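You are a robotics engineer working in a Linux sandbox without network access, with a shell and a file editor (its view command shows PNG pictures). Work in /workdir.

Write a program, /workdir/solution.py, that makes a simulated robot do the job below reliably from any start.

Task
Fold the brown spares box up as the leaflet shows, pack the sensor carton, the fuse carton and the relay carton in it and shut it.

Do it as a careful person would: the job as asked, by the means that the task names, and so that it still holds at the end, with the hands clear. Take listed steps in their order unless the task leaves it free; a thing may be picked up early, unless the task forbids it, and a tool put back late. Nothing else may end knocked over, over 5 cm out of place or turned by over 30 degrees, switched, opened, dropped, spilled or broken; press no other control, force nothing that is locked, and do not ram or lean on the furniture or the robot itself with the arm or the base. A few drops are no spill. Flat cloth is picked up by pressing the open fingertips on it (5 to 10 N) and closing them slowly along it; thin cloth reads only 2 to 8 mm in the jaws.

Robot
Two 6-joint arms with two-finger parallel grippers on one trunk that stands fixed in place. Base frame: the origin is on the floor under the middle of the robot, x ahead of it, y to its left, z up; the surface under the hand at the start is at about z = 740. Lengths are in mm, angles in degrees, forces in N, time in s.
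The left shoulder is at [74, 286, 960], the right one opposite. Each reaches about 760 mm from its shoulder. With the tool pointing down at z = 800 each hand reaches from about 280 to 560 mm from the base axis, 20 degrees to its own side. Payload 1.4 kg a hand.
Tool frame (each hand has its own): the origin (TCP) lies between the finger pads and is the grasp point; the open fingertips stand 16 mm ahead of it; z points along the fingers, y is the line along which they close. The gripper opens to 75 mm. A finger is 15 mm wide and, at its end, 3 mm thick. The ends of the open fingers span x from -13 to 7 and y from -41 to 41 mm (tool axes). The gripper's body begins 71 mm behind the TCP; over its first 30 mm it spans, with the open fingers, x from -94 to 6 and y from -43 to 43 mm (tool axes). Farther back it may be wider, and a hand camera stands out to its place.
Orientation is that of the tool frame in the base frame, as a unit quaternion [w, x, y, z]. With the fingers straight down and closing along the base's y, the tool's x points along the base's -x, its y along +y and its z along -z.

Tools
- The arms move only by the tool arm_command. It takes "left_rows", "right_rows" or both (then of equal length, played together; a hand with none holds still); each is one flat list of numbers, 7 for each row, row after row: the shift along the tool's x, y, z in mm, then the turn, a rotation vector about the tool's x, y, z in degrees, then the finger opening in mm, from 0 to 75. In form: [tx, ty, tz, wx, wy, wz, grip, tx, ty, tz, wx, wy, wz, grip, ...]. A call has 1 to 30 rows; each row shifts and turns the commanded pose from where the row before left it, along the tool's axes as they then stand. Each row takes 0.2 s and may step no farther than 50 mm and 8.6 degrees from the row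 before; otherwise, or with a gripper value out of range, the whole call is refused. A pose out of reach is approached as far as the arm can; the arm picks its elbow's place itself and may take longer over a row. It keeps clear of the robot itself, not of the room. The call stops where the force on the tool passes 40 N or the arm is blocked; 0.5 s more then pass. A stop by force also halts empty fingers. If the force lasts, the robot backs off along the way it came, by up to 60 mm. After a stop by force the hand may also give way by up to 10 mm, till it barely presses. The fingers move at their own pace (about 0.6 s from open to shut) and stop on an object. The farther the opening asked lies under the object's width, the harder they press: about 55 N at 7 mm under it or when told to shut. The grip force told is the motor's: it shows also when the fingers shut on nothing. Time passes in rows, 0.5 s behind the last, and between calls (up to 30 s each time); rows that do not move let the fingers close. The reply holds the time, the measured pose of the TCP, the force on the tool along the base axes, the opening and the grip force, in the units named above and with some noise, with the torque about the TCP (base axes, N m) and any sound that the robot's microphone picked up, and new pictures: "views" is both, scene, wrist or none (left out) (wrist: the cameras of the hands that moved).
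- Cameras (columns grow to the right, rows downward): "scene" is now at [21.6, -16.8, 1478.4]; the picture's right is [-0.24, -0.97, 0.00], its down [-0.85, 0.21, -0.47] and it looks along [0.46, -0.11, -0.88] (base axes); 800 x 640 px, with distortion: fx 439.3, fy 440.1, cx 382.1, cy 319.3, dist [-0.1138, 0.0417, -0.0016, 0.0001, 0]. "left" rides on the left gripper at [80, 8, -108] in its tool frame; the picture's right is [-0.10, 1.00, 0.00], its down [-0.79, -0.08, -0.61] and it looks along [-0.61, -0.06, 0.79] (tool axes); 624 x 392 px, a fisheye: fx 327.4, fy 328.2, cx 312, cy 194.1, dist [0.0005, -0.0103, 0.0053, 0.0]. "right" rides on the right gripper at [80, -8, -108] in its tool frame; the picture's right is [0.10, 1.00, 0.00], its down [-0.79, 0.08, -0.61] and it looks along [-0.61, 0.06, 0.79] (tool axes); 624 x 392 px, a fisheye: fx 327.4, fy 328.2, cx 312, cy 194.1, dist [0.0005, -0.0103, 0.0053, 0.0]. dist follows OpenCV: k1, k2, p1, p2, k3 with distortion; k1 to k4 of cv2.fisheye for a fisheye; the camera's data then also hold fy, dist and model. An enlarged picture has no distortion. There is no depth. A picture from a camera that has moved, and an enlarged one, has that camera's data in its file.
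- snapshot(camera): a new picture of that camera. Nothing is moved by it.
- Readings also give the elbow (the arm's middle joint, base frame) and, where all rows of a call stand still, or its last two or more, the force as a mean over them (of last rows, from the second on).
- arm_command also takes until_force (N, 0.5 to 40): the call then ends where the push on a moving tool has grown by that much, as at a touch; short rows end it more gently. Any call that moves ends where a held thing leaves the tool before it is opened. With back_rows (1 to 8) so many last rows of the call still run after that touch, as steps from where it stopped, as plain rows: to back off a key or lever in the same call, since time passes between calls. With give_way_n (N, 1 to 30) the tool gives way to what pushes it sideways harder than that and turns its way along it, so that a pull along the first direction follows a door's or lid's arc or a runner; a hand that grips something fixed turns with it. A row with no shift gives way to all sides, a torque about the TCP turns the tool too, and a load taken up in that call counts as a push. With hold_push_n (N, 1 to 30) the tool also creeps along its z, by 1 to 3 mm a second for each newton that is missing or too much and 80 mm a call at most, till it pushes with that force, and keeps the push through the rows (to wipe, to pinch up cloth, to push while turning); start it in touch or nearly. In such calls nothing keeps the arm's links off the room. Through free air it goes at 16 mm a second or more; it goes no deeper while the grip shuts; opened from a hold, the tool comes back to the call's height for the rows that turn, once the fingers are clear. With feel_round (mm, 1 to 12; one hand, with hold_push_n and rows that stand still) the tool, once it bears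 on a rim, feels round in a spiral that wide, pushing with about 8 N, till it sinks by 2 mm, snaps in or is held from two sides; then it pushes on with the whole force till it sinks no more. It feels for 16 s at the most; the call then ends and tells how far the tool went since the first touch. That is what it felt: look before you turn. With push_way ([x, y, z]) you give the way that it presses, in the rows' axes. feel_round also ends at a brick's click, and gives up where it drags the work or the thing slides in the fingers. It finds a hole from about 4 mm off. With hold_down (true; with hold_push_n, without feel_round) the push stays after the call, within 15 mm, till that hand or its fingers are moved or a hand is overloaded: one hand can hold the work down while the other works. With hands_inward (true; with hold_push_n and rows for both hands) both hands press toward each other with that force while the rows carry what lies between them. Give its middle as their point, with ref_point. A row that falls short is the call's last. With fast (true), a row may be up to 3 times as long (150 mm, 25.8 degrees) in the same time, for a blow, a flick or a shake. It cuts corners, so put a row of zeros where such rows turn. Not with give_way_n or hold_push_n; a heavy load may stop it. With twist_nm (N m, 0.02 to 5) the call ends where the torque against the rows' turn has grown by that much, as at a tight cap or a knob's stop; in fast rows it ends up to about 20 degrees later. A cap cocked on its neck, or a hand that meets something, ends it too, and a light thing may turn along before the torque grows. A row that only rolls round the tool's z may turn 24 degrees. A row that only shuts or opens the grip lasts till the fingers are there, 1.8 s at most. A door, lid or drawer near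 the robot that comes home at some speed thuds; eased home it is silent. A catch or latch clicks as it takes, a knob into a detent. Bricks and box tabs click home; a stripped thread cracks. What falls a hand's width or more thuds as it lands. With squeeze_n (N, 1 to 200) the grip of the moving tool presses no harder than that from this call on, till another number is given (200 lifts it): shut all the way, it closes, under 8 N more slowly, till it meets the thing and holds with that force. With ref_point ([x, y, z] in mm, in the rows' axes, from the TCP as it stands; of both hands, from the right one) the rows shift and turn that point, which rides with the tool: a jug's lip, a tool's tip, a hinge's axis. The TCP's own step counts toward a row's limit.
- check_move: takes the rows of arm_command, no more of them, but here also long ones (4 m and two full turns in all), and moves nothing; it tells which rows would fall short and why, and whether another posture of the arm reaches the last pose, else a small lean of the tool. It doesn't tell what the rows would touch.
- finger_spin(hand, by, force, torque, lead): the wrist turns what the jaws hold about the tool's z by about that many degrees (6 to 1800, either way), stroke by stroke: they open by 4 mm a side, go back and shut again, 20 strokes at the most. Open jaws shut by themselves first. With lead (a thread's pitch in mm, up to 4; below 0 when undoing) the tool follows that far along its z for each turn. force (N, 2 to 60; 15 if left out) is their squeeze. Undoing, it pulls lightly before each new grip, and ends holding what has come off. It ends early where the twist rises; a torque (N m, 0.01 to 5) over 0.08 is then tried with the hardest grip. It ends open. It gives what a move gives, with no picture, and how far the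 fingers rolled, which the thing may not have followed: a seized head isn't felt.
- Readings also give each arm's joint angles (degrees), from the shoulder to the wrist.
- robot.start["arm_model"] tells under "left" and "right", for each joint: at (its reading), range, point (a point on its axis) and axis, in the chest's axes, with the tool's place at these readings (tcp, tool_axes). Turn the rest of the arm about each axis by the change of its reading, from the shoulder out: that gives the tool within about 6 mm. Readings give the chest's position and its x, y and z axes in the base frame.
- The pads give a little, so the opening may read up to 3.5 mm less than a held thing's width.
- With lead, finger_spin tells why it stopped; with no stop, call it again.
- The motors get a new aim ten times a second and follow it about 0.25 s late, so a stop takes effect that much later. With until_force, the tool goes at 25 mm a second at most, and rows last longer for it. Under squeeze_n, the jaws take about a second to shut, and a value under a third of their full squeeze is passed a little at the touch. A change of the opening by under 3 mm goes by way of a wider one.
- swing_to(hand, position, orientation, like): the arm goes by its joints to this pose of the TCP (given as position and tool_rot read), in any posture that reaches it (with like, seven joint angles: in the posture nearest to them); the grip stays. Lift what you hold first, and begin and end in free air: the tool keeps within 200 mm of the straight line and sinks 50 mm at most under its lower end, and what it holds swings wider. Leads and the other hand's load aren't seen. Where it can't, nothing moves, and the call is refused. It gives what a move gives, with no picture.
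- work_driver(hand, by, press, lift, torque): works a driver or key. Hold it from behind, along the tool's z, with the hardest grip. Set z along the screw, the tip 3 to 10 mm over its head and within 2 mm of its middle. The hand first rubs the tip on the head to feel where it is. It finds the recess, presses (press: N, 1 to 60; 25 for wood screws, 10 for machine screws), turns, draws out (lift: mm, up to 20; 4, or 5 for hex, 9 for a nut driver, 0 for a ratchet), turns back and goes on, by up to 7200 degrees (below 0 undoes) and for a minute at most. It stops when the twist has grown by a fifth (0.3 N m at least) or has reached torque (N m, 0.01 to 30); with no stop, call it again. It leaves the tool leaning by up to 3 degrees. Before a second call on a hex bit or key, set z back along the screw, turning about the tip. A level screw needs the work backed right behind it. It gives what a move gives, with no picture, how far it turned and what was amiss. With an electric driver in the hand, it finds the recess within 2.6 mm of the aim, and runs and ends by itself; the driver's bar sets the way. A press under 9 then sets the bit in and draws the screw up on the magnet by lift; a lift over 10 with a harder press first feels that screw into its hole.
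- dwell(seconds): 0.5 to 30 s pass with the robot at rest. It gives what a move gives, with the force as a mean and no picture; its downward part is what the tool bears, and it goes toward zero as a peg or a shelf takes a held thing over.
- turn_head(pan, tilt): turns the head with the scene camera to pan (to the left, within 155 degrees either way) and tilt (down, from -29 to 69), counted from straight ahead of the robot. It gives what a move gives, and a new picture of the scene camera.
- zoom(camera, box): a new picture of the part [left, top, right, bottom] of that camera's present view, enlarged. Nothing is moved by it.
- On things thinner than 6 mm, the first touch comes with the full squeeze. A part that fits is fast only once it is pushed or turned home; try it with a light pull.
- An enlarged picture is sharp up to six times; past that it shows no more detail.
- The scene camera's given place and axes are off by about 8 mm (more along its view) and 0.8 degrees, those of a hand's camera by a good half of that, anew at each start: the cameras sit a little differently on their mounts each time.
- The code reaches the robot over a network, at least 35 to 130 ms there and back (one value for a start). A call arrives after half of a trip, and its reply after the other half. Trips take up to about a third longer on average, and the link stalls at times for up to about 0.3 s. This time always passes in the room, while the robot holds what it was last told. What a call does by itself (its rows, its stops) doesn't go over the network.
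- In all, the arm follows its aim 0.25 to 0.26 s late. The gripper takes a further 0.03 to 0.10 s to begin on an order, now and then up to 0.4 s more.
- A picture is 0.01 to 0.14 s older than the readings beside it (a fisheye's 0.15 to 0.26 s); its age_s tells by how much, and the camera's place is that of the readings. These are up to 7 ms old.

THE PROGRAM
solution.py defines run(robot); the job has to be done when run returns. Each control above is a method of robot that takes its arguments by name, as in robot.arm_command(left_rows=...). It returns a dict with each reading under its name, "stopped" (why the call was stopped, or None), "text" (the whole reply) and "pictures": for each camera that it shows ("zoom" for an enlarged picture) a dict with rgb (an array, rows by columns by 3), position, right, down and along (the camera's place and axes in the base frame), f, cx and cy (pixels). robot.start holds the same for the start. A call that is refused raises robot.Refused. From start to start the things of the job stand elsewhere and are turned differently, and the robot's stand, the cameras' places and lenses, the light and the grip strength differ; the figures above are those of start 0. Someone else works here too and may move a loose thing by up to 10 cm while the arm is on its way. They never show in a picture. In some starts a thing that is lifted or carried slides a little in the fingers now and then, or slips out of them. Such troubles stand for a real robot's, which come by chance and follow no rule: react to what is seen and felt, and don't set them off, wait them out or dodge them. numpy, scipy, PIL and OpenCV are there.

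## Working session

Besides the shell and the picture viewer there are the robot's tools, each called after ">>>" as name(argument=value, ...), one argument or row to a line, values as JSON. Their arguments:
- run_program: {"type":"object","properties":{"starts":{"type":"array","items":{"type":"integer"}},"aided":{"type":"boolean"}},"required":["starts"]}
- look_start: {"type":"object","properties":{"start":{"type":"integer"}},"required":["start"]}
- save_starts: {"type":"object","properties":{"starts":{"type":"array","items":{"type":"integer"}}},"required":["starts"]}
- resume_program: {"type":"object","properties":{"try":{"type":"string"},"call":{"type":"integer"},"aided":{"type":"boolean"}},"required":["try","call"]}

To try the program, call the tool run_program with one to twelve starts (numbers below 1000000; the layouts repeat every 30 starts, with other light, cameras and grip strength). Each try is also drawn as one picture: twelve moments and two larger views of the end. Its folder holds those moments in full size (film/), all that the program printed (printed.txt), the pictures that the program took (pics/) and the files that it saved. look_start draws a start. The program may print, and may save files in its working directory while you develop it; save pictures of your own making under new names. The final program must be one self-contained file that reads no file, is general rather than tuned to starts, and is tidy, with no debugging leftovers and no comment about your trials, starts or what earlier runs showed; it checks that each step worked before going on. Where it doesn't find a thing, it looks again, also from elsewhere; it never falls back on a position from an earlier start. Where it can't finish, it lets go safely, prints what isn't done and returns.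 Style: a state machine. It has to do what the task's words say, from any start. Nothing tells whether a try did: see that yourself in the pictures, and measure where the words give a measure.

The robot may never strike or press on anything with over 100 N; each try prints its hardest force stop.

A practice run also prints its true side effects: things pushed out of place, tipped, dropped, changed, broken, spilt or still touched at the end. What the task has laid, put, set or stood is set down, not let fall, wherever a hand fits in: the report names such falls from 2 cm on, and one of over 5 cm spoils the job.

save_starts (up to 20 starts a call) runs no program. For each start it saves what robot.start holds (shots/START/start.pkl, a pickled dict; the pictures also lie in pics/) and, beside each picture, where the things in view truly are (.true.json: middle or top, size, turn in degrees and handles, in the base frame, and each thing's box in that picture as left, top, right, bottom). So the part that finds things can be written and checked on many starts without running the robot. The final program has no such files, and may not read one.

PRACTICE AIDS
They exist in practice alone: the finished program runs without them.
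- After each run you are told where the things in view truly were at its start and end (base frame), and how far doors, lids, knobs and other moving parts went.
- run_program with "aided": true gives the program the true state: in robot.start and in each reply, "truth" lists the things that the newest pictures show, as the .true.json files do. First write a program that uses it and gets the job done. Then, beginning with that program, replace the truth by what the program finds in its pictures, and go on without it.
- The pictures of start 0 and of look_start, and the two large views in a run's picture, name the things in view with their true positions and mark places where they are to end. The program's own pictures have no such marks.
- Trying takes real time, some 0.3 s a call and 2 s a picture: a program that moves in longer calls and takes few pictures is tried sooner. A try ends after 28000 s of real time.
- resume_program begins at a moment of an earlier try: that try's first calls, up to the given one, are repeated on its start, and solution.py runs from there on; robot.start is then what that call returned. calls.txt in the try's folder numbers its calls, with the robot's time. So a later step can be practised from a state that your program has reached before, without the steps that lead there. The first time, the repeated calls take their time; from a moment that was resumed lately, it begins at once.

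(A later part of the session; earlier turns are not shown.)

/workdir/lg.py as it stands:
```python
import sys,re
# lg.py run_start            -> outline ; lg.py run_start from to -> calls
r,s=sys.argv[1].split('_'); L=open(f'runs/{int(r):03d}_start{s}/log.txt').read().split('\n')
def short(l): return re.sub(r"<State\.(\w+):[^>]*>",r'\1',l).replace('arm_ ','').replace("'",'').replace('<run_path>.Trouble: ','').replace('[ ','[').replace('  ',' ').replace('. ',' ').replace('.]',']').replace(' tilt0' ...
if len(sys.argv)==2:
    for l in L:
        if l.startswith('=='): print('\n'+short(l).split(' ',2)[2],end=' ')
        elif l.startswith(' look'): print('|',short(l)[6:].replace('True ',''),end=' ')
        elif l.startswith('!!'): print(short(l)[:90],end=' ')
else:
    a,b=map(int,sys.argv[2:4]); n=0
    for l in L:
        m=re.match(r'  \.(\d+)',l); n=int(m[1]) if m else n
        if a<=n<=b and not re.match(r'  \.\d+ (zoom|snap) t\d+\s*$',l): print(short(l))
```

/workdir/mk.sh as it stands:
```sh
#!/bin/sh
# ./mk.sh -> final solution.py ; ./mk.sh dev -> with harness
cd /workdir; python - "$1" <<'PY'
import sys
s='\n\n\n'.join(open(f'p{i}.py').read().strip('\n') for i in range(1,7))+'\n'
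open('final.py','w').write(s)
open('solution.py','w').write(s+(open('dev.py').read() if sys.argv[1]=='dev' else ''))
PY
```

```bash
cd /workdir && python lg.py 103_95 | cut -c1-110 | tail -12; python lg.py 103_136 0 22 | cut -c1-150
```

```text
(carry, FOLD_FLAP) 0 t479 ck160 | 0.97 [392 107 -90] [4 -2 0] BW=13/14 
flap 0 t496 ck163 | 0.98 [392 104 -90] [4 -2 0] BW=13/14 LF=46/46 
overfold flap 0 t520 ck171 | 0.97 [392 105 -90] [4 -2 0] BW=14/14 LF=64/65 
raise lid 0 t537 ck180 | 0.98 [392 104 -90] [6 -2 0] BW=41/45 L=10/5 
(carry, PACK) 0 t561 ck187 | 0.98 [383  7 -2] [6 -3 0] BW=40/44 
(pack, sensor) 0 t577 ck190 | 0.98 [383  8 -2] [6 -2 0] 
(pack, sensor) 1 t599 ck199 | 0.97 [384  7 -2] [6 -3 0] 
(pack, fuse) 0 t621 ck209 | 0.97 [384  9 -2] [6 -3 0] 
(pack, relay) 0 t646 ck218 | 0.97 [384  8 -2] [6 -2 0] 
(carry, SHUT) 0 t668 ck229 | 0.98 [392 -23 -86] [6 -2 0] BW=38/42 
shut 0 t687 ck232 | 0.98 [392 -18 -86] [6 -2 0] BW=87/87 L=90/93 LF=86/86 
press lid 0 t732 ck244 | 0.98 [392 -18 -86] [6 -2 0] BW=87/87 L=90/95 
== SURVEY survey 0 t0 ck0
 .1 t3 r[345 243 201] e[0 3 1] F[3 4 2] g75/0 l[-346 237 201] e[-1 -3 1] F[0 4 1] g75/0 s[606, 254, 752, -53, 0] f[461, -290, 750, -76, 0] r[567, -298
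 .2 turn t4 
 cal 1 (array([0.1, -0.3, -0.3, 1.5, 0.6, 0.6]), array([6.7, 0.6, -4.7])) (array([0.9, -0.4, -0.3, 1.8, -0.5, -1.9]), array([5.3, -0.6, -3 ]))
== CLEAR clear 0 t4 ck2
 .3 t11 r[266 149 64] e[-2 2 -1] F[0 0 3] g75/0 
 .4 t13 r[263 144 40] e[-1 0 0] F[0 0 3] g75/0 
 .5 t18 r[262 146 -1] e[-2 2 0] F[1 0 7] g39/30 f[464, -289, 750, -76, 0]
 .6 t19 r[261 146 35] e[-3 2 -5] F[1 -1 -2] g39/30 f[465, -289, 785, -76, 0]
 .7 t25 r[376 86 -1] e[2 -3 1] F[0 1 6] g39/29 f[352, -351, 750, 0, 0]
 .8 t27 r[374 96 90] e[0 8 0] F[1 -1 -2] g50/0 f[353, -353, 750, 1, 0]
 .9 t29 r[433 -16 201] e[2 1 1] F[-1 -1 -2] g75/0 l[-161 -371 201] e[-1 1 1] F[-3 1 2] g75/0 
== CLEAR clear 1 t29 ck8
 .11 t35 r[217 240 65] e[-2 0 0] F[0 3 1] g75/0 
 .12 t38 r[212 240 42] e[-2 1 2] F[1 -1 2] g75/0 
 .13 t43 r[210 238 1] e[-4 -1 2] F[-2 2 5] g41/30 r[565, -293, 753, 9, 0]
 .14 t44 r[211 237 31] e[-4 -2 -9] F[-1 0 -3] g41/30 r[564, -293, 781, 9, 1]
 .15 t47 r[317 184 26] e[0 2 28] F[0 -1 4] g36/0 !stopped in row 14 (right hand): the held thing left the tool; the commanded pose is now the measured
!! TROUBLE stopped in row 14 (right hand): the held thing left the tool; the commanded pose is now the measured one
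 .16 t49 r[321 183 110] e[0 6 0] F[-1 0 -2] g56/0 l[-159 -373 221] e[1 0 1] F[-2 2 2] g75/0 r[459, -323, 753, -1, 0]
 .17 swin t50 
 .18 swin t51 
== CLEAR (trouble, CLEAR) 0 t51 ck8
 .19 t54 r[433 -16 199] e[1 2 -1] F[-2 4 1] g75/0 l[-160 -372 198] e[0 1 -2] F[0 1 3] g75/0 
== CLEAR clear 2 t54 ck18
 .21 t59 r[298 160 65] e[0 0 0] F[1 1 2] g75/0 
 .22 t61 r[292 159 40] e[-2 -1 0] F[0 0 2] g75/0 
```

```bash
cd /workdir && ./mk.sh && cmp final.py solution.py && grep -n "open(\|truth\|pickle\|/workdir" solution.py; awk 'length>120' solution.py; wc -l solution.py; md5sum solution.py; ls runs | sed 's/.*_start//' | sort -nu | tail -5
```

```text
1903 solution.py
e0dbccb566e19e62d255e48a06c576ac  solution.py
137
139
141
147
149
```

>>> run_program(
  starts=[150,151,152,153,154,155,156,157,158,159],
)

```text
start 150: the program ran to its end; ended at 744 s after 250 calls; force stops 0; side effects: none; picture: runs/104_start150/film.png
truly, at the start (base frame, mm): brown spares box middle [517.0, -167.0, 741.0], turned -150.0 degrees; sensor carton middle [324.0, 136.0, 752.0], turned -100.0 degrees; brown spares box inside top [518.0, -168.0, 743.0], turned -150.0 degrees; fuse carton middle [266.0, -312.0, 750.0], turned 147.0 degrees; relay carton middle [273.0, -119.0, 753.0], turned -177.0 degrees; brown spares box right side middle [413.0, -227.0, 741.0], turned to 0.0 degrees (shut 90.0, open 0.0); brown spares box right front ear middle [367.0, -147.0, 741.0], turned to 0.0 degrees (shut 90.0, open 0.0); brown spares box right back ear middle [458.0, -305.0, 741.0], turned to 0.0 degrees (shut 90.0, open 0.0); brown spares box inner wall middle [450.0, -50.0, 741.0], turned to 0.0 degrees (shut 90.0, open 0.0); brown spares box wall top middle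 [461.0, -69.0, 741.0], turned to -0.0 degrees (shut 90.0, open 0.0); brown spares box front wall middle [472.0, -88.0, 741.0], turned to -0.0 degrees (shut 90.0, open 0.0); brown spares box right lid wing middle [510.0, -377.0, 741.0], turned to 0.0 degrees (shut 90.0, open 0.0); brown spares box back wall middle [562.0, -246.0, 741.0], turned to -0.0 degrees (shut 90.0, open 0.0); brown spares box left front ear middle [576.0, -27.0, 741.0], turned to 0.0 degrees (shut 90.0, open 0.0); brown spares box lid middle [605.0, -320.0, 741.0], turned to 0.0 degrees (shut 90.0, open 0.0); brown spares box left side middle [622.0, -107.0, 741.0], turned to 0.0 degrees (shut 90.0, open 0.0)
truly, at the end (base frame, mm): brown spares box middle [378.0, -15.0, 741.0], turned -178.0 degrees; sensor carton middle [436.0, -14.0, 755.0], turned -179.0 degrees; brown spares box inside top [378.0, -17.0, 743.0], turned -178.0 degrees; brown spares box wall top middle [375.0, 54.0, 780.0], turned to 85.0 degrees (shut 90.0, open 0.0); brown spares box front wall middle [375.0, 57.0, 761.0], turned to 89.2 degrees (shut 90.0, open 0.0); brown spares box back wall middle [380.0, -88.0, 761.0], turned to 86.8 degrees (shut 90.0, open 0.0); brown spares box inner wall middle [375.0, 50.0, 762.0], turned to 93.9 degrees (shut 90.0, open 0.0); brown spares box lid flap middle [375.0, 45.0, 763.0], turned to 85.4 degrees (shut 90.0, open 0.0); brown spares box right back ear middle [300.0, -86.0, 761.0], turned to 89.3 degrees (shut 90.0, open 0.0); brown spares box right front ear middle [297.0, 51.0, 761.0], turned to 89.5 degrees (shut 90.0, open 0.0); brown spares box left front ear middle [453.0, 56.0, 760.0], turned to 89.5 degrees (shut 90.0, open 0.0); brown spares box left back ear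 middle [460.0, -80.0, 760.0], turned to 89.2 degrees (shut 90.0, open 0.0); brown spares box lid middle [378.0, -22.0, 779.0], turned to 93.9 degrees (shut 90.0, open 0.0); brown spares box right lid wing middle [283.0, -23.0, 765.0], turned to 98.4 degrees (shut 90.0, open 0.0); brown spares box right side middle [276.0, -19.0, 761.0], turned to 89.0 degrees (shut 90.0, open 0.0); brown spares box left lid wing middle [472.0, -16.0, 765.0], turned to 99.1 degrees (shut 90.0, open 0.0)
truly, parts that move: brown spares box right side turns from 90 (shut) to 0 (open) degrees: 0 at the start, -0.1 to 159.6 on the way, 89 at the end; brown spares box right front ear turns from 90 (shut) to 0 (open) degrees: 0 at the start, -75.7 to 159.8 on the way, 89.5 at the end; brown spares box right back ear turns from 90 (shut) to 0 (open) degrees: 0 at the start, -75.7 to 153.1 on the way, 89.3 at the end; brown spares box inner wall turns from 90 (shut) to 0 (open) degrees: 0 at the start, 0 to 107.6 on the way, 93.9 at the end; brown spares box wall top turns from 90 (shut) to 0 (open) degrees: -0 at the start, -0.3 to 98.4 on the way, 85 at the end; brown spares box front wall turns from 90 (shut) to 0 (open) degrees: -0 at the start, -0.1 to 91 on the way, 89.2 at the end; brown spares box right lid wing turns from 90 (shut) to 0 (open) degrees: 0 at the start, 0 to 171.8 on the way, 98.4 at the end; brown spares box back wall turns from 90 (shut) to 0 (open) degrees: -0 at the start, -0.6 to 90.7 on the way, 86.8 at the end
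The box is folded, packed and shut.

start 151: the program ran to its end; ended at 771 s after 250 calls; force stops 0; side effects: none; picture: runs/104_start151/film.png
truly, at the start (base frame, mm): brown spares box middle [480.0, 37.0, 741.0], turned -160.0 degrees; sensor carton middle [236.0, 205.0, 752.0], turned 82.0 degrees; brown spares box inside top [481.0, 35.0, 743.0], turned -160.0 degrees; fuse carton middle [241.0, -112.0, 750.0], turned -40.0 degrees; relay carton middle [406.0, -276.0, 753.0], turned 171.0 degrees; brown spares box right front ear middle [336.0, 82.0, 741.0], turned to 0.0 degrees (shut 90.0, open 0.0); brown spares box right back ear middle [397.0, -89.0, 741.0], turned to 0.0 degrees (shut 90.0, open 0.0); brown spares box right side middle [367.0, -4.0, 741.0], turned to 0.0 degrees (shut 90.0, open 0.0); brown spares box right lid wing middle [436.0, -169.0, 741.0], turned to 0.0 degrees (shut 90.0, open 0.0); brown spares box wall top middle [442.0, 143.0, 741.0], turned to -0.0 degrees (shut 90.0, open 0.0); brown spares box front wall middle [449.0, 122.0, 741.0], turned to -0.0 degrees (shut 90.0, open 0.0); brown spares box inner wall middle [434.0, 164.0, 741.0], turned to 0.0 degrees (shut 90.0, open 0.0); brown spares box back wall middle [511.0, -49.0, 741.0], turned to -0.0 degrees (shut 90.0, open 0.0); brown spares box lid middle [540.0, -129.0, 741.0], turned to 0.0 degrees (shut 90.0, open 0.0); brown spares box left front ear middle [562.0, 164.0, 741.0], turned to 0.0 degrees (shut 90.0, open 0.0); brown spares box lid flap middle [567.0, -206.0, 741.0], turned to 0.0 degrees (shut 90.0, open 0.0)
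truly, at the end (base frame, mm): brown spares box middle [374.0, -14.0, 741.0], turned -177.0 degrees; sensor carton middle [432.0, -13.0, 755.0], turned 4.0 degrees; brown spares box inside top [374.0, -15.0, 743.0], turned -177.0 degrees; relay carton middle [317.0, -15.0, 756.0], turned 4.0 degrees; brown spares box wall top middle [370.0, 55.0, 780.0], turned to 86.1 degrees (shut 90.0, open 0.0); brown spares box back wall middle [378.0, -86.0, 761.0], turned to 86.9 degrees (shut 90.0, open 0.0); brown spares box front wall middle [369.0, 58.0, 761.0], turned to 89.2 degrees (shut 90.0, open 0.0); brown spares box inner wall middle [370.0, 51.0, 761.0], turned to 92.8 degrees (shut 90.0, open 0.0); brown spares box lid flap middle [370.0, 47.0, 760.0], turned to 84.4 degrees (shut 90.0, open 0.0); brown spares box right back ear middle [298.0, -87.0, 760.0], turned to 89.3 degrees (shut 90.0, open 0.0); brown spares box right front ear middle [292.0, 50.0, 760.0], turned to 89.5 degrees (shut 90.0, open 0.0); brown spares box left front ear middle [448.0, 59.0, 761.0], turned to 89.5 degrees (shut 90.0, open 0.0); brown spares box left back ear middle [457.0, -77.0, 761.0], turned to 89.5 degrees (shut 90.0, open 0.0); brown spares box lid middle [374.0, -21.0, 777.0], turned to 95.0 degrees (shut 90.0, open 0.0); brown spares box right lid wing middle [280.0, -24.0, 763.0], turned to 100.2 degrees (shut 90.0, open 0.0); brown spares box right side middle [272.0, -19.0, 761.0], turned to 90.1 degrees (shut 90.0, open 0.0)
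truly, parts that move: brown spares box right front ear turns from 90 (shut) to 0 (open) degrees: 0 at the start, -74.1 to 154 on the way, 89.5 at the end; brown spares box right back ear turns from 90 (shut) to 0 (open) degrees: 0 at the start, -74 to 159.5 on the way, 89.3 at the end; brown spares box right side turns from 90 (shut) to 0 (open) degrees: 0 at the start, -0.1 to 159.1 on the way, 90.1 at the end; brown spares box right lid wing turns from 90 (shut) to 0 (open) degrees: 0 at the start, 0 to 172 on the way, 100.2 at the end; brown spares box wall top turns from 90 (shut) to 0 (open) degrees: -0 at the start, -0 to 97.5 on the way, 86.1 at the end; brown spares box front wall turns from 90 (shut) to 0 (open) degrees: -0 at the start, -0.1 to 90.8 on the way, 89.2 at the end; brown spares box inner wall turns from 90 (shut) to 0 (open) degrees: 0 at the start, 0 to 109.3 on the way, 92.8 at the end; brown spares box back wall turns from 90 (shut) to 0 (open) degrees: -0 at the start, -0.5 to 90.7 on the way, 86.9 at the end
The box is folded, packed and shut.

start 152: the program ran to its end; ended at 800 s after 261 calls; force stops 1, the hardest at 40 N; side effects: none; picture: runs/104_start152/film.png
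truly, at the start (base frame, mm): brown spares box middle [403.0, -2.0, 741.0], turned 2.0 degrees; sensor carton middle [341.0, 378.0, 752.0], turned -14.0 degrees; brown spares box inside top [403.0, 0.0, 743.0], turned 2.0 degrees; fuse carton middle [317.0, -222.0, 750.0], turned 34.0 degrees; relay carton middle [570.0, -187.0, 753.0], turned -65.0 degrees; brown spares box lid middle [398.0, 174.0, 741.0], turned to 0.0 degrees (shut 90.0, open 0.0); brown spares box left lid wing middle [287.0, 173.0, 741.0], turned to 0.0 degrees (shut 90.0, open 0.0); brown spares box lid flap middle [395.0, 255.0, 741.0], turned to 0.0 degrees (shut 90.0, open 0.0); brown spares box back wall middle [400.0, 89.0, 741.0], turned to -0.0 degrees (shut 90.0, open 0.0); brown spares box left back ear middle [280.0, 84.0, 741.0], turned to 0.0 degrees (shut 90.0, open 0.0); brown spares box right lid wing middle [509.0, 180.0, 741.0], turned to 0.0 degrees (shut 90.0, open 0.0); brown spares box right back ear middle [521.0, 92.0, 741.0], turned to 0.0 degrees (shut 90.0, open 0.0); brown spares box left side middle [283.0, -6.0, 741.0], turned to 0.0 degrees (shut 90.0, open 0.0); brown spares box right side middle [524.0, 2.0, 741.0], turned to 0.0 degrees (shut 90.0, open 0.0); brown spares box front wall middle [406.0, -93.0, 741.0], turned to -0.0 degrees (shut 90.0, open 0.0); brown spares box left front ear middle [286.0, -97.0, 741.0], turned to 0.0 degrees (shut 90.0, open 0.0)
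truly, at the end (base frame, mm): brown spares box middle [376.0, -8.0, 741.0], turned -177.0 degrees; sensor carton middle [438.0, 1.0, 755.0], turned -177.0 degrees; brown spares box inside top [376.0, -9.0, 743.0], turned -177.0 degrees; brown spares box wall top middle [372.0, 61.0, 780.0], turned to 85.6 degrees (shut 90.0, open 0.0); brown spares box front wall middle [372.0, 64.0, 761.0], turned to 89.2 degrees (shut 90.0, open 0.0); brown spares box back wall middle [380.0, -80.0, 761.0], turned to 86.9 degrees (shut 90.0, open 0.0); brown spares box inner wall middle [372.0, 57.0, 761.0], turned to 93.3 degrees (shut 90.0, open 0.0); brown spares box lid flap middle [373.0, 52.0, 760.0], turned to 84.4 degrees (shut 90.0, open 0.0); brown spares box right front ear middle [295.0, 56.0, 760.0], turned to 89.5 degrees (shut 90.0, open 0.0); brown spares box lid middle [376.0, -15.0, 777.0], turned to 94.9 degrees (shut 90.0, open 0.0); brown spares box right lid wing middle [281.0, -18.0, 763.0], turned to 99.0 degrees (shut 90.0, open 0.0); brown spares box right side middle [275.0, -13.0, 761.0], turned to 91.8 degrees (shut 90.0, open 0.0); brown spares box left lid wing middle [471.0, -8.0, 763.0], turned to 98.5 degrees (shut 90.0, open 0.0); brown spares box left side middle [477.0, -2.0, 761.0], turned to 89.4 degrees (shut 90.0, open 0.0); leaflet middle [688.0, 396.0, 873.0], turned -94.0 degrees
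truly, parts that move: brown spares box lid turns from 90 (shut) to 0 (open) degrees: 0 at the start, -0.4 to 94.9 on the way, 94.9 at the end; brown spares box left lid wing turns from 90 (shut) to 0 (open) degrees: 0 at the start, 0 to 172 on the way, 98.5 at the end; brown spares box lid flap turns from 90 (shut) to 0 (open) degrees: 0 at the start, 0 to 115.1 on the way, 84.4 at the end; brown spares box back wall turns from 90 (shut) to 0 (open) degrees: -0 at the start, -0.5 to 90.7 on the way, 86.9 at the end; brown spares box left back ear turns from 90 (shut) to 0 (open) degrees: 0 at the start, -75.3 to 156.1 on the way, 89.3 at the end; brown spares box right lid wing turns from 90 (shut) to 0 (open) degrees: 0 at the start, 0 to 172 on the way, 99 at the end; brown spares box right back ear turns from 90 (shut) to 0 (open) degrees: 0 at the start, -74.2 to 155.6 on the way, 89.4 at the end; brown spares box left side turns from 90 (shut) to 0 (open) degrees: 0 at the start, 0 to 159.5 on the way, 89.4 at the end
Trouble while making room for the work: the relay carton is not under the hand
Trouble while making room for the work: the relay carton is not under the hand
Trouble while making room for the work: the relay carton is not under the hand
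Trouble while making room for the work: the relay carton is not under the hand
The box is folded, packed and shut.

start 153: the program ran to its end; ended at 714 s after 238 calls; force stops 2, the hardest at 40 N; side effects: none; picture: runs/104_start153/film.png
truly, at the start (base frame, mm): brown spares box middle [367.0, 5.0, 741.0], turned -126.0 degrees; sensor carton middle [398.0, 265.0, 752.0], turned -33.0 degrees; brown spares box inside top [368.0, 4.0, 743.0], turned -126.0 degrees; fuse carton middle [215.0, -248.0, 750.0], turned 79.0 degrees; relay carton middle [275.0, -179.0, 753.0], turned 83.0 degrees; brown spares box right back ear middle [370.0, -145.0, 741.0], turned to 0.0 degrees (shut 90.0, open 0.0); brown spares box right lid wing middle [447.0, -189.0, 741.0], turned to 0.0 degrees (shut 90.0, open 0.0); brown spares box right side middle [296.0, -93.0, 741.0], turned to 0.0 degrees (shut 90.0, open 0.0); brown spares box back wall middle [441.0, -48.0, 741.0], turned to -0.0 degrees (shut 90.0, open 0.0); brown spares box lid middle [510.0, -98.0, 741.0], turned to 0.0 degrees (shut 90.0, open 0.0); brown spares box inner wall middle [257.0, 84.0, 741.0], turned to 0.0 degrees (shut 90.0, open 0.0); brown spares box right front ear middle [222.0, -39.0, 741.0], turned to 0.0 degrees (shut 90.0, open 0.0); brown spares box wall top middle [275.0, 71.0, 741.0], turned to -0.0 degrees (shut 90.0, open 0.0); brown spares box front wall middle [293.0, 58.0, 741.0], turned to -0.0 degrees (shut 90.0, open 0.0); brown spares box lid flap middle [576.0, -145.0, 741.0], turned to 0.0 degrees (shut 90.0, open 0.0); brown spares box left front ear middle [362.0, 156.0, 741.0], turned to 0.0 degrees (shut 90.0, open 0.0)
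truly, at the end (base frame, mm): brown spares box middle [379.0, -16.0, 741.0], turned -175.0 degrees; sensor carton middle [438.0, -16.0, 755.0], turned -176.0 degrees; brown spares box inside top [379.0, -17.0, 743.0], turned -175.0 degrees; brown spares box wall top middle [373.0, 53.0, 780.0], turned to 85.5 degrees (shut 90.0, open 0.0); brown spares box front wall middle [373.0, 56.0, 761.0], turned to 89.2 degrees (shut 90.0, open 0.0); brown spares box back wall middle [385.0, -88.0, 761.0], turned to 86.9 degrees (shut 90.0, open 0.0); brown spares box inner wall middle [373.0, 49.0, 761.0], turned to 93.4 degrees (shut 90.0, open 0.0); brown spares box right back ear middle [304.0, -91.0, 761.0], turned to 89.5 degrees (shut 90.0, open 0.0); brown spares box lid flap middle [374.0, 44.0, 761.0], turned to 84.6 degrees (shut 90.0, open 0.0); brown spares box right front ear middle [295.0, 46.0, 761.0], turned to 89.5 degrees (shut 90.0, open 0.0); brown spares box left front ear middle [451.0, 59.0, 761.0], turned to 89.5 degrees (shut 90.0, open 0.0); brown spares box lid middle [379.0, -23.0, 778.0], turned to 94.8 degrees (shut 90.0, open 0.0); brown spares box left back ear middle [464.0, -77.0, 761.0], turned to 89.5 degrees (shut 90.0, open 0.0); brown spares box right lid wing middle [284.0, -29.0, 764.0], turned to 98.1 degrees (shut 90.0, open 0.0); brown spares box right side middle [277.0, -24.0, 761.0], turned to 89.3 degrees (shut 90.0, open 0.0); brown spares box left lid wing middle [474.0, -13.0, 764.0], turned to 98.4 degrees (shut 90.0, open 0.0)
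truly, parts that move: brown spares box right back ear turns from 90 (shut) to 0 (open) degrees: 0 at the start, -74.9 to 157.4 on the way, 89.5 at the end; brown spares box right lid wing turns from 90 (shut) to 0 (open) degrees: 0 at the start, 0 to 171.5 on the way, 98.1 at the end; brown spares box right side turns from 90 (shut) to 0 (open) degrees: 0 at the start, -0.1 to 159.4 on the way, 89.3 at the end; brown spares box back wall turns from 90 (shut) to 0 (open) degrees: -0 at the start, -0.5 to 90.7 on the way, 86.9 at the end; brown spares box lid turns from 90 (shut) to 0 (open) degrees: 0 at the start, -0.4 to 94.8 on the way, 94.8 at the end; brown spares box inner wall turns from 90 (shut) to 0 (open) degrees: 0 at the start, 0 to 109 on the way, 93.4 at the end; brown spares box right front ear turns from 90 (shut) to 0 (open) degrees: 0 at the start, -75 to 153.1 on the way, 89.5 at the end; brown spares box wall top turns from 90 (shut) to 0 (open) degrees: -0 at the start, -0 to 97.7 on the way, 85.5 at the end
The box is folded, packed and shut.

start 154: the program ran to its end; ended at 699 s after 229 calls; force stops 1, the hardest at 40 N; side effects: none; picture: runs/104_start154/film.png
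truly, at the start (base frame, mm): brown spares box middle [411.0, -106.0, 741.0], turned -68.0 degrees; sensor carton middle [547.0, 278.0, 752.0], turned -57.0 degrees; brown spares box inside top [413.0, -106.0, 743.0], turned -68.0 degrees; fuse carton middle [379.0, -341.0, 750.0], turned 105.0 degrees; relay carton middle [487.0, -400.0, 753.0], turned 125.0 degrees; brown spares box left front ear middle [281.0, -29.0, 741.0], turned to 0.0 degrees (shut 90.0, open 0.0); brown spares box right front ear middle [371.0, -252.0, 741.0], turned to 0.0 degrees (shut 90.0, open 0.0); brown spares box left side middle [366.0, 6.0, 741.0], turned to 0.0 degrees (shut 90.0, open 0.0); brown spares box inner wall middle [286.0, -157.0, 741.0], turned to 0.0 degrees (shut 90.0, open 0.0); brown spares box wall top middle [306.0, -149.0, 741.0], turned to -0.0 degrees (shut 90.0, open 0.0); brown spares box front wall middle [327.0, -140.0, 741.0], turned to -0.0 degrees (shut 90.0, open 0.0); brown spares box right side middle [456.0, -218.0, 741.0], turned to 0.0 degrees (shut 90.0, open 0.0); brown spares box left back ear middle [450.0, 39.0, 741.0], turned to 0.0 degrees (shut 90.0, open 0.0); brown spares box back wall middle [495.0, -73.0, 741.0], turned to -0.0 degrees (shut 90.0, open 0.0); brown spares box right back ear middle [539.0, -185.0, 741.0], turned to 0.0 degrees (shut 90.0, open 0.0); brown spares box left lid wing middle [536.0, 63.0, 741.0], turned to 0.0 degrees (shut 90.0, open 0.0)
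truly, at the end (base frame, mm): brown spares box middle [391.0, -20.0, 741.0], turned -178.0 degrees; sensor carton middle [449.0, -19.0, 755.0], turned -178.0 degrees; brown spares box inside top [391.0, -21.0, 743.0], turned -178.0 degrees; fuse carton middle [389.0, -18.0, 753.0], turned 0.0 degrees; relay carton middle [331.0, -20.0, 756.0], turned 2.0 degrees; brown spares box wall top middle [389.0, 49.0, 779.0], turned to 92.0 degrees (shut 90.0, open 0.0); brown spares box front wall middle [388.0, 52.0, 761.0], turned to 89.2 degrees (shut 90.0, open 0.0); brown spares box back wall middle [394.0, -92.0, 761.0], turned to 86.8 degrees (shut 90.0, open 0.0); brown spares box inner wall middle [389.0, 45.0, 761.0], turned to 86.9 degrees (shut 90.0, open 0.0); brown spares box lid flap middle [389.0, 41.0, 761.0], turned to 84.7 degrees (shut 90.0, open 0.0); brown spares box right back ear middle [314.0, -91.0, 761.0], turned to 89.2 degrees (shut 90.0, open 0.0); brown spares box right front ear middle [310.0, 46.0, 761.0], turned to 89.5 degrees (shut 90.0, open 0.0); brown spares box left back ear middle [474.0, -85.0, 761.0], turned to 89.2 degrees (shut 90.0, open 0.0); brown spares box lid middle [392.0, -27.0, 778.0], turned to 94.6 degrees (shut 90.0, open 0.0); brown spares box right lid wing middle [296.0, -28.0, 764.0], turned to 98.0 degrees (shut 90.0, open 0.0); brown spares box right side middle [290.0, -24.0, 761.0], turned to 89.3 degrees (shut 90.0, open 0.0)
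truly, parts that move: brown spares box left front ear turns from 90 (shut) to 0 (open) degrees: 0 at the start, -73.4 to 164.5 on the way, 89.5 at the end; brown spares box right front ear turns from 90 (shut) to 0 (open) degrees: 0 at the start, -72.9 to 156.8 on the way, 89.5 at the end; brown spares box left side turns from 90 (shut) to 0 (open) degrees: 0 at the start, 0 to 158.9 on the way, 89.3 at the end; brown spares box inner wall turns from 90 (shut) to 0 (open) degrees: 0 at the start, 0 to 109.6 on the way, 86.9 at the end; brown spares box wall top turns from 90 (shut) to 0 (open) degrees: -0 at the start, -0 to 94 on the way, 92 at the end; brown spares box front wall turns from 90 (shut) to 0 (open) degrees: -0 at the start, -0 to 91 on the way, 89.2 at the end; brown spares box right side turns from 90 (shut) to 0 (open) degrees: 0 at the start, -0.1 to 158.8 on the way, 89.3 at the end; brown spares box left back ear turns from 90 (shut) to 0 (open) degrees: 0 at the start, -73.4 to 156.3 on the way, 89.2 at the end
The box is folded, packed and shut.

start 155: the program ran to its end; ended at 745 s after 247 calls; force stops 0; side effects: none; picture: runs/104_start155/film.png
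truly, at the start (base frame, mm): brown spares box middle [416.0, -90.0, 741.0], turned -98.0 degrees; sensor carton middle [332.0, 180.0, 752.0], turned -178.0 degrees; brown spares box inside top [417.0, -90.0, 743.0], turned -98.0 degrees; fuse carton middle [456.0, -465.0, 750.0], turned -34.0 degrees; relay carton middle [484.0, -305.0, 753.0], turned 138.0 degrees; brown spares box left front ear middle [341.0, 42.0, 741.0], turned to 0.0 degrees (shut 90.0, open 0.0); brown spares box inner wall middle [282.0, -72.0, 741.0], turned to 0.0 degrees (shut 90.0, open 0.0); brown spares box wall top middle [304.0, -75.0, 741.0], turned to -0.0 degrees (shut 90.0, open 0.0); brown spares box front wall middle [326.0, -78.0, 741.0], turned to -0.0 degrees (shut 90.0, open 0.0); brown spares box left side middle [432.0, 30.0, 741.0], turned to 0.0 degrees (shut 90.0, open 0.0); brown spares box right front ear middle [309.0, -197.0, 741.0], turned to 0.0 degrees (shut 90.0, open 0.0); brown spares box right side middle [399.0, -209.0, 741.0], turned to 0.0 degrees (shut 90.0, open 0.0); brown spares box right back ear middle [489.0, -221.0, 741.0], turned to 0.0 degrees (shut 90.0, open 0.0); brown spares box left back ear middle [521.0, 17.0, 741.0], turned to 0.0 degrees (shut 90.0, open 0.0); brown spares box back wall middle [506.0, -102.0, 741.0], turned to -0.0 degrees (shut 90.0, open 0.0); brown spares box right lid wing middle [578.0, -224.0, 741.0], turned to 0.0 degrees (shut 90.0, open 0.0)
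truly, at the end (base frame, mm): brown spares box middle [390.0, -3.0, 741.0], turned -176.0 degrees; sensor carton middle [445.0, -4.0, 755.0], turned -176.0 degrees; brown spares box inside top [390.0, -5.0, 743.0], turned -176.0 degrees; brown spares box wall top middle [385.0, 65.0, 780.0], turned to 84.1 degrees (shut 90.0, open 0.0); brown spares box front wall middle [385.0, 68.0, 761.0], turned to 89.2 degrees (shut 90.0, open 0.0); brown spares box back wall middle [395.0, -76.0, 761.0], turned to 86.8 degrees (shut 90.0, open 0.0); brown spares box inner wall middle [386.0, 61.0, 762.0], turned to 94.8 degrees (shut 90.0, open 0.0); brown spares box lid flap middle [386.0, 57.0, 762.0], turned to 85.1 degrees (shut 90.0, open 0.0); brown spares box right back ear middle [315.0, -77.0, 761.0], turned to 89.4 degrees (shut 90.0, open 0.0); brown spares box right front ear middle [307.0, 59.0, 761.0], turned to 89.5 degrees (shut 90.0, open 0.0); brown spares box left front ear middle [463.0, 70.0, 760.0], turned to 89.5 degrees (shut 90.0, open 0.0); brown spares box left back ear middle [474.0, -66.0, 760.0], turned to 89.3 degrees (shut 90.0, open 0.0); brown spares box lid middle [391.0, -10.0, 778.0], turned to 94.2 degrees (shut 90.0, open 0.0); brown spares box right lid wing middle [295.0, -15.0, 764.0], turned to 94.9 degrees (shut 90.0, open 0.0); brown spares box right side middle [289.0, -10.0, 761.0], turned to 89.1 degrees (shut 90.0, open 0.0); brown spares box left lid wing middle [485.0, -2.0, 764.0], turned to 98.9 degrees (shut 90.0, open 0.0)
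truly, parts that move: brown spares box left front ear turns from 90 (shut) to 0 (open) degrees: 0 at the start, -76.6 to 153.5 on the way, 89.5 at the end; brown spares box inner wall turns from 90 (shut) to 0 (open) degrees: 0 at the start, 0 to 108.5 on the way, 94.8 at the end; brown spares box wall top turns from 90 (shut) to 0 (open) degrees: -0 at the start, -0 to 97.9 on the way, 84.1 at the end; brown spares box front wall turns from 90 (shut) to 0 (open) degrees: -0 at the start, -0.1 to 90.7 on the way, 89.2 at the end; brown spares box left side turns from 90 (shut) to 0 (open) degrees: 0 at the start, 0 to 159.9 on the way, 90.9 at the end; brown spares box right front ear turns from 90 (shut) to 0 (open) degrees: 0 at the start, -74.4 to 153.3 on the way, 89.5 at the end; brown spares box right side turns from 90 (shut) to 0 (open) degrees: 0 at the start, -0.1 to 159.2 on the way, 89.1 at the end; brown spares box right back ear turns from 90 (shut) to 0 (open) degrees: 0 at the start, -74.3 to 154.4 on the way, 89.4 at the end
The box is folded, packed and shut.

start 156: the program ran to its end; ended at 754 s after 256 calls; force stops 1, the hardest at 40 N; side effects: none; picture: runs/104_start156/film.png
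truly, at the start (base frame, mm): brown spares box middle [388.0, 169.0, 741.0], turned -123.0 degrees; sensor carton middle [499.0, 467.0, 752.0], turned -175.0 degrees; brown spares box inside top [389.0, 168.0, 743.0], turned -123.0 degrees; fuse carton middle [275.0, -61.0, 750.0], turned 16.0 degrees; relay carton middle [418.0, -193.0, 753.0], turned 19.0 degrees; brown spares box right side middle [322.0, 68.0, 741.0], turned to 0.0 degrees (shut 90.0, open 0.0); brown spares box right back ear middle [397.0, 19.0, 741.0], turned to 0.0 degrees (shut 90.0, open 0.0); brown spares box right front ear middle [245.0, 119.0, 741.0], turned to 0.0 degrees (shut 90.0, open 0.0); brown spares box inner wall middle [275.0, 243.0, 741.0], turned to 0.0 degrees (shut 90.0, open 0.0); brown spares box wall top middle [293.0, 231.0, 741.0], turned to -0.0 degrees (shut 90.0, open 0.0); brown spares box front wall middle [312.0, 219.0, 741.0], turned to -0.0 degrees (shut 90.0, open 0.0); brown spares box left front ear middle [378.0, 320.0, 741.0], turned to 0.0 degrees (shut 90.0, open 0.0); brown spares box right lid wing middle [476.0, -22.0, 741.0], turned to 0.0 degrees (shut 90.0, open 0.0); brown spares box left side middle [454.0, 270.0, 741.0], turned to 0.0 degrees (shut 90.0, open 0.0); brown spares box back wall middle [464.0, 119.0, 741.0], turned to -0.0 degrees (shut 90.0, open 0.0); brown spares box lid middle [535.0, 72.0, 741.0], turned to 0.0 degrees (shut 90.0, open 0.0)
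truly, at the end (base frame, mm): brown spares box middle [387.0, -21.0, 741.0], turned -178.0 degrees; sensor carton middle [442.0, -22.0, 755.0], turned -178.0 degrees; brown spares box inside top [387.0, -23.0, 743.0], turned -178.0 degrees; fuse carton middle [383.0, -23.0, 753.0], turned -178.0 degrees; relay carton middle [327.0, -24.0, 756.0], turned -179.0 degrees; brown spares box wall top middle [384.0, 47.0, 780.0], turned to 85.8 degrees (shut 90.0, open 0.0); brown spares box front wall middle [384.0, 50.0, 761.0], turned to 89.2 degrees (shut 90.0, open 0.0); brown spares box back wall middle [390.0, -94.0, 761.0], turned to 86.8 degrees (shut 90.0, open 0.0); brown spares box inner wall middle [385.0, 43.0, 761.0], turned to 93.1 degrees (shut 90.0, open 0.0); brown spares box lid flap middle [385.0, 39.0, 762.0], turned to 85.2 degrees (shut 90.0, open 0.0); brown spares box right back ear middle [310.0, -93.0, 761.0], turned to 89.3 degrees (shut 90.0, open 0.0); brown spares box right front ear middle [306.0, 44.0, 761.0], turned to 89.5 degrees (shut 90.0, open 0.0); brown spares box left back ear middle [469.0, -87.0, 760.0], turned to 89.3 degrees (shut 90.0, open 0.0); brown spares box lid middle [387.0, -28.0, 778.0], turned to 94.1 degrees (shut 90.0, open 0.0); brown spares box right lid wing middle [292.0, -30.0, 764.0], turned to 98.3 degrees (shut 90.0, open 0.0); brown spares box right side middle [285.0, -25.0, 761.0], turned to 89.1 degrees (shut 90.0, open 0.0)
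truly, parts that move: brown spares box right side turns from 90 (shut) to 0 (open) degrees: 0 at the start, -0.1 to 159 on the way, 89.1 at the end; brown spares box right back ear turns from 90 (shut) to 0 (open) degrees: 0 at the start, -73.6 to 161.1 on the way, 89.3 at the end; brown spares box right front ear turns from 90 (shut) to 0 (open) degrees: 0 at the start, -73.6 to 161.1 on the way, 89.5 at the end; brown spares box inner wall turns from 90 (shut) to 0 (open) degrees: 0 at the start, 0 to 108.7 on the way, 93.1 at the end; brown spares box wall top turns from 90 (shut) to 0 (open) degrees: -0 at the start, -0 to 98.3 on the way, 85.8 at the end; brown spares box front wall turns from 90 (shut) to 0 (open) degrees: -0 at the start, -0.1 to 91.1 on the way, 89.2 at the end; brown spares box left front ear turns from 90 (shut) to 0 (open) degrees: 0 at the start, -75.2 to 159.1 on the way, 89.5 at the end; brown spares box right lid wing turns from 90 (shut) to 0 (open) degrees: 0 at the start, 0 to 172 on the way, 98.3 at the end
The box is folded, packed and shut.

start 157: the program ran to its end; ended at 735 s after 237 calls; force stops 0; side effects: none; picture: runs/104_start157/film.png
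truly, at the start (base frame, mm): brown spares box middle [454.0, -24.0, 741.0], turned -105.0 degrees; sensor carton middle [556.0, 353.0, 752.0], turned 93.0 degrees; brown spares box inside top [455.0, -25.0, 743.0], turned -105.0 degrees; fuse carton middle [316.0, -247.0, 750.0], turned -93.0 degrees; relay carton middle [499.0, -289.0, 753.0], turned -19.0 degrees; brown spares box inner wall middle [323.0, 11.0, 741.0], turned to 0.0 degrees (shut 90.0, open 0.0); brown spares box wall top middle [345.0, 5.0, 741.0], turned to -0.0 degrees (shut 90.0, open 0.0); brown spares box right front ear middle [334.0, -116.0, 741.0], turned to 0.0 degrees (shut 90.0, open 0.0); brown spares box front wall middle [366.0, 0.0, 741.0], turned to -0.0 degrees (shut 90.0, open 0.0); brown spares box left front ear middle [397.0, 116.0, 741.0], turned to 0.0 degrees (shut 90.0, open 0.0); brown spares box right side middle [422.0, -141.0, 741.0], turned to 0.0 degrees (shut 90.0, open 0.0); brown spares box left side middle [485.0, 92.0, 741.0], turned to 0.0 degrees (shut 90.0, open 0.0); brown spares box right back ear middle [509.0, -164.0, 741.0], turned to 0.0 degrees (shut 90.0, open 0.0); brown spares box back wall middle [541.0, -48.0, 741.0], turned to -0.0 degrees (shut 90.0, open 0.0); brown spares box left back ear middle [572.0, 68.0, 741.0], turned to 0.0 degrees (shut 90.0, open 0.0); brown spares box right lid wing middle [597.0, -178.0, 741.0], turned to 0.0 degrees (shut 90.0, open 0.0)
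truly, at the end (base frame, mm): brown spares box middle [382.0, -4.0, 741.0], turned -178.0 degrees; sensor carton middle [445.0, 0.0, 755.0], turned 0.0 degrees; brown spares box inside top [382.0, -6.0, 743.0], turned -178.0 degrees; brown spares box wall top middle [379.0, 65.0, 780.0], turned to 84.3 degrees (shut 90.0, open 0.0); brown spares box front wall middle [379.0, 68.0, 761.0], turned to 89.2 degrees (shut 90.0, open 0.0); brown spares box back wall middle [385.0, -77.0, 761.0], turned to 86.8 degrees (shut 90.0, open 0.0); brown spares box inner wall middle [379.0, 61.0, 762.0], turned to 94.5 degrees (shut 90.0, open 0.0); brown spares box lid flap middle [379.0, 56.0, 761.0], turned to 84.6 degrees (shut 90.0, open 0.0); brown spares box right front ear middle [302.0, 61.0, 760.0], turned to 89.5 degrees (shut 90.0, open 0.0); brown spares box lid middle [382.0, -11.0, 778.0], turned to 94.8 degrees (shut 90.0, open 0.0); brown spares box right lid wing middle [288.0, -13.0, 764.0], turned to 99.3 degrees (shut 90.0, open 0.0); brown spares box right side middle [281.0, -8.0, 761.0], turned to 91.3 degrees (shut 90.0, open 0.0); brown spares box left lid wing middle [477.0, -5.0, 764.0], turned to 98.8 degrees (shut 90.0, open 0.0); brown spares box left side middle [483.0, 0.0, 761.0], turned to 90.9 degrees (shut 90.0, open 0.0)
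truly, parts that move: brown spares box inner wall turns from 90 (shut) to 0 (open) degrees: 0 at the start, 0 to 109 on the way, 94.5 at the end; brown spares box wall top turns from 90 (shut) to 0 (open) degrees: -0 at the start, -0 to 98 on the way, 84.3 at the end; brown spares box right front ear turns from 90 (shut) to 0 (open) degrees: 0 at the start, -74.7 to 157.7 on the way, 89.5 at the end; brown spares box front wall turns from 90 (shut) to 0 (open) degrees: -0 at the start, -0.1 to 91 on the way, 89.2 at the end; brown spares box left front ear turns from 90 (shut) to 0 (open) degrees: 0 at the start, -73.7 to 158.2 on the way, 89.5 at the end; brown spares box right side turns from 90 (shut) to 0 (open) degrees: 0 at the start, -0.1 to 159.3 on the way, 91.3 at the end; brown spares box left side turns from 90 (shut) to 0 (open) degrees: 0 at the start, -0.1 to 159 on the way, 90.9 at the end; brown spares box right back ear turns from 90 (shut) to 0 (open) degrees: 0 at the start, -74.6 to 156.3 on the way, 89.3 at the end
The box is folded, packed and shut.

start 158: the program ran to its end; ended at 731 s after 238 calls; force stops 0; side effects: none; picture: runs/104_start158/film.png
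truly, at the start (base frame, mm): brown spares box middle [470.0, -125.0, 741.0], turned -124.0 degrees; sensor carton middle [250.0, 122.0, 752.0], turned -170.0 degrees; brown spares box inside top [472.0, -126.0, 743.0], turned -124.0 degrees; fuse carton middle [269.0, -208.0, 750.0], turned 63.0 degrees; relay carton middle [415.0, -357.0, 753.0], turned 130.0 degrees; brown spares box inner wall middle [358.0, -49.0, 741.0], turned to 0.0 degrees (shut 90.0, open 0.0); brown spares box wall top middle [377.0, -61.0, 741.0], turned to -0.0 degrees (shut 90.0, open 0.0); brown spares box front wall middle [395.0, -74.0, 741.0], turned to -0.0 degrees (shut 90.0, open 0.0); brown spares box left front ear middle [462.0, 26.0, 741.0], turned to 0.0 degrees (shut 90.0, open 0.0); brown spares box right front ear middle [327.0, -173.0, 741.0], turned to 0.0 degrees (shut 90.0, open 0.0); brown spares box right side middle [403.0, -225.0, 741.0], turned to 0.0 degrees (shut 90.0, open 0.0); brown spares box right back ear middle [477.0, -275.0, 741.0], turned to 0.0 degrees (shut 90.0, open 0.0); brown spares box left side middle [538.0, -25.0, 741.0], turned to 0.0 degrees (shut 90.0, open 0.0); brown spares box right lid wing middle [556.0, -317.0, 741.0], turned to 0.0 degrees (shut 90.0, open 0.0); brown spares box back wall middle [545.0, -176.0, 741.0], turned to -0.0 degrees (shut 90.0, open 0.0); brown spares box lid middle [616.0, -224.0, 741.0], turned to 0.0 degrees (shut 90.0, open 0.0)
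truly, at the end (base frame, mm): brown spares box middle [387.0, -19.0, 741.0], turned -176.0 degrees; sensor carton middle [445.0, -19.0, 755.0], turned -178.0 degrees; brown spares box inside top [387.0, -21.0, 743.0], turned -176.0 degrees; brown spares box wall top middle [383.0, 49.0, 780.0], turned to 84.6 degrees (shut 90.0, open 0.0); brown spares box front wall middle [382.0, 52.0, 761.0], turned to 89.2 degrees (shut 90.0, open 0.0); brown spares box back wall middle [392.0, -92.0, 761.0], turned to 86.8 degrees (shut 90.0, open 0.0); brown spares box inner wall middle [383.0, 45.0, 762.0], turned to 94.3 degrees (shut 90.0, open 0.0); brown spares box lid flap middle [383.0, 41.0, 762.0], turned to 85.2 degrees (shut 90.0, open 0.0); brown spares box right back ear middle [312.0, -93.0, 761.0], turned to 89.5 degrees (shut 90.0, open 0.0); brown spares box right front ear middle [305.0, 44.0, 761.0], turned to 89.5 degrees (shut 90.0, open 0.0); brown spares box left front ear middle [461.0, 54.0, 761.0], turned to 89.5 degrees (shut 90.0, open 0.0); brown spares box lid middle [388.0, -27.0, 778.0], turned to 94.1 degrees (shut 90.0, open 0.0); brown spares box left back ear middle [472.0, -82.0, 761.0], turned to 89.5 degrees (shut 90.0, open 0.0); brown spares box right lid wing middle [293.0, -31.0, 764.0], turned to 97.9 degrees (shut 90.0, open 0.0); brown spares box right side middle [286.0, -26.0, 761.0], turned to 89.1 degrees (shut 90.0, open 0.0); brown spares box left lid wing middle [483.0, -18.0, 764.0], turned to 96.7 degrees (shut 90.0, open 0.0)
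truly, parts that move: brown spares box inner wall turns from 90 (shut) to 0 (open) degrees: 0 at the start, 0 to 108.8 on the way, 94.3 at the end; brown spares box wall top turns from 90 (shut) to 0 (open) degrees: -0 at the start, -0 to 98.2 on the way, 84.6 at the end; brown spares box front wall turns from 90 (shut) to 0 (open) degrees: -0 at the start, -0.1 to 90.9 on the way, 89.2 at the end; brown spares box left front ear turns from 90 (shut) to 0 (open) degrees: 0 at the start, -74.6 to 160.3 on the way, 89.5 at the end; brown spares box right front ear turns from 90 (shut) to 0 (open) degrees: 0 at the start, -74.7 to 159.5 on the way, 89.5 at the end; brown spares box right side turns from 90 (shut) to 0 (open) degrees: 0 at the start, -0.1 to 159.3 on the way, 89.1 at the end; brown spares box right back ear turns from 90 (shut) to 0 (open) degrees: 0 at the start, -74.6 to 154.9 on the way, 89.5 at the end; brown spares box left side turns from 90 (shut) to 0 (open) degrees: 0 at the start, -0.1 to 159.3 on the way, 89.1 at the end
The box is folded, packed and shut.

start 159: the program ran to its end; ended at 732 s after 242 calls; force stops 0; side effects: none; picture: runs/104_start159/film.png
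truly, at the start (base frame, mm): brown spares box middle [382.0, -9.0, 741.0], turned -100.0 degrees; sensor carton middle [440.0, 360.0, 752.0], turned -113.0 degrees; brown spares box inside top [383.0, -9.0, 743.0], turned -100.0 degrees; fuse carton middle [457.0, -315.0, 750.0], turned -175.0 degrees; relay carton middle [311.0, -227.0, 753.0], turned 16.0 degrees; brown spares box left front ear middle [312.0, 126.0, 741.0], turned to 0.0 degrees (shut 90.0, open 0.0); brown spares box left side middle [403.0, 110.0, 741.0], turned to 0.0 degrees (shut 90.0, open 0.0); brown spares box front wall middle [292.0, 7.0, 741.0], turned to -0.0 degrees (shut 90.0, open 0.0); brown spares box wall top middle [270.0, 11.0, 741.0], turned to -0.0 degrees (shut 90.0, open 0.0); brown spares box right side middle [361.0, -127.0, 741.0], turned to 0.0 degrees (shut 90.0, open 0.0); brown spares box inner wall middle [249.0, 15.0, 741.0], turned to -0.0 degrees (shut 90.0, open 0.0); brown spares box right front ear middle [271.0, -111.0, 741.0], turned to 0.0 degrees (shut 90.0, open 0.0); brown spares box right back ear middle [449.0, -143.0, 741.0], turned to 0.0 degrees (shut 90.0, open 0.0); brown spares box left back ear middle [491.0, 94.0, 741.0], turned to 0.0 degrees (shut 90.0, open 0.0); brown spares box back wall middle [471.0, -24.0, 741.0], turned to -0.0 degrees (shut 90.0, open 0.0); brown spares box right lid wing middle [538.0, -149.0, 741.0], turned to 0.0 degrees (shut 90.0, open 0.0)
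truly, at the end (base frame, mm): brown spares box middle [384.0, -11.0, 741.0], turned -177.0 degrees; sensor carton middle [441.0, -6.0, 755.0], turned -177.0 degrees; brown spares box inside top [384.0, -13.0, 743.0], turned -177.0 degrees; fuse carton middle [377.0, -8.0, 753.0], turned 3.0 degrees; relay carton middle [321.0, -16.0, 756.0], turned -177.0 degrees; brown spares box wall top middle [380.0, 57.0, 780.0], turned to 87.6 degrees (shut 90.0, open 0.0); brown spares box front wall middle [380.0, 61.0, 761.0], turned to 89.2 degrees (shut 90.0, open 0.0); brown spares box inner wall middle [380.0, 54.0, 761.0], turned to 91.3 degrees (shut 90.0, open 0.0); brown spares box back wall middle [388.0, -84.0, 761.0], turned to 86.8 degrees (shut 90.0, open 0.0); brown spares box lid flap middle [381.0, 49.0, 763.0], turned to 85.3 degrees (shut 90.0, open 0.0); brown spares box right back ear middle [309.0, -84.0, 760.0], turned to 89.3 degrees (shut 90.0, open 0.0); brown spares box left back ear middle [467.0, -75.0, 760.0], turned to 89.3 degrees (shut 90.0, open 0.0); brown spares box lid middle [384.0, -18.0, 779.0], turned to 94.0 degrees (shut 90.0, open 0.0); brown spares box right lid wing middle [289.0, -21.0, 765.0], turned to 98.8 degrees (shut 90.0, open 0.0); brown spares box right side middle [283.0, -16.0, 761.0], turned to 91.6 degrees (shut 90.0, open 0.0); brown spares box left lid wing middle [479.0, -11.0, 765.0], turned to 96.9 degrees (shut 90.0, open 0.0)
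truly, parts that move: brown spares box left front ear turns from 90 (shut) to 0 (open) degrees: 0 at the start, -71.2 to 155.5 on the way, 89.5 at the end; brown spares box left side turns from 90 (shut) to 0 (open) degrees: 0 at the start, -0.1 to 158.4 on the way, 90.4 at the end; brown spares box front wall turns from 90 (shut) to 0 (open) degrees: -0 at the start, -0 to 90.8 on the way, 89.2 at the end; brown spares box wall top turns from 90 (shut) to 0 (open) degrees: -0 at the start, -0 to 97.8 on the way, 87.6 at the end; brown spares box right side turns from 90 (shut) to 0 (open) degrees: 0 at the start, -0.1 to 159.3 on the way, 91.6 at the end; brown spares box inner wall turns from 90 (shut) to 0 (open) degrees: -0 at the start, -0 to 109.2 on the way, 91.3 at the end; brown spares box right front ear turns from 90 (shut) to 0 (open) degrees: 0 at the start, -74.8 to 159.9 on the way, 89.5 at the end; brown spares box right back ear turns from 90 (shut) to 0 (open) degrees: 0 at the start, -74.7 to 167.1 on the way, 89.3 at the end
The box is folded, packed and shut.
```

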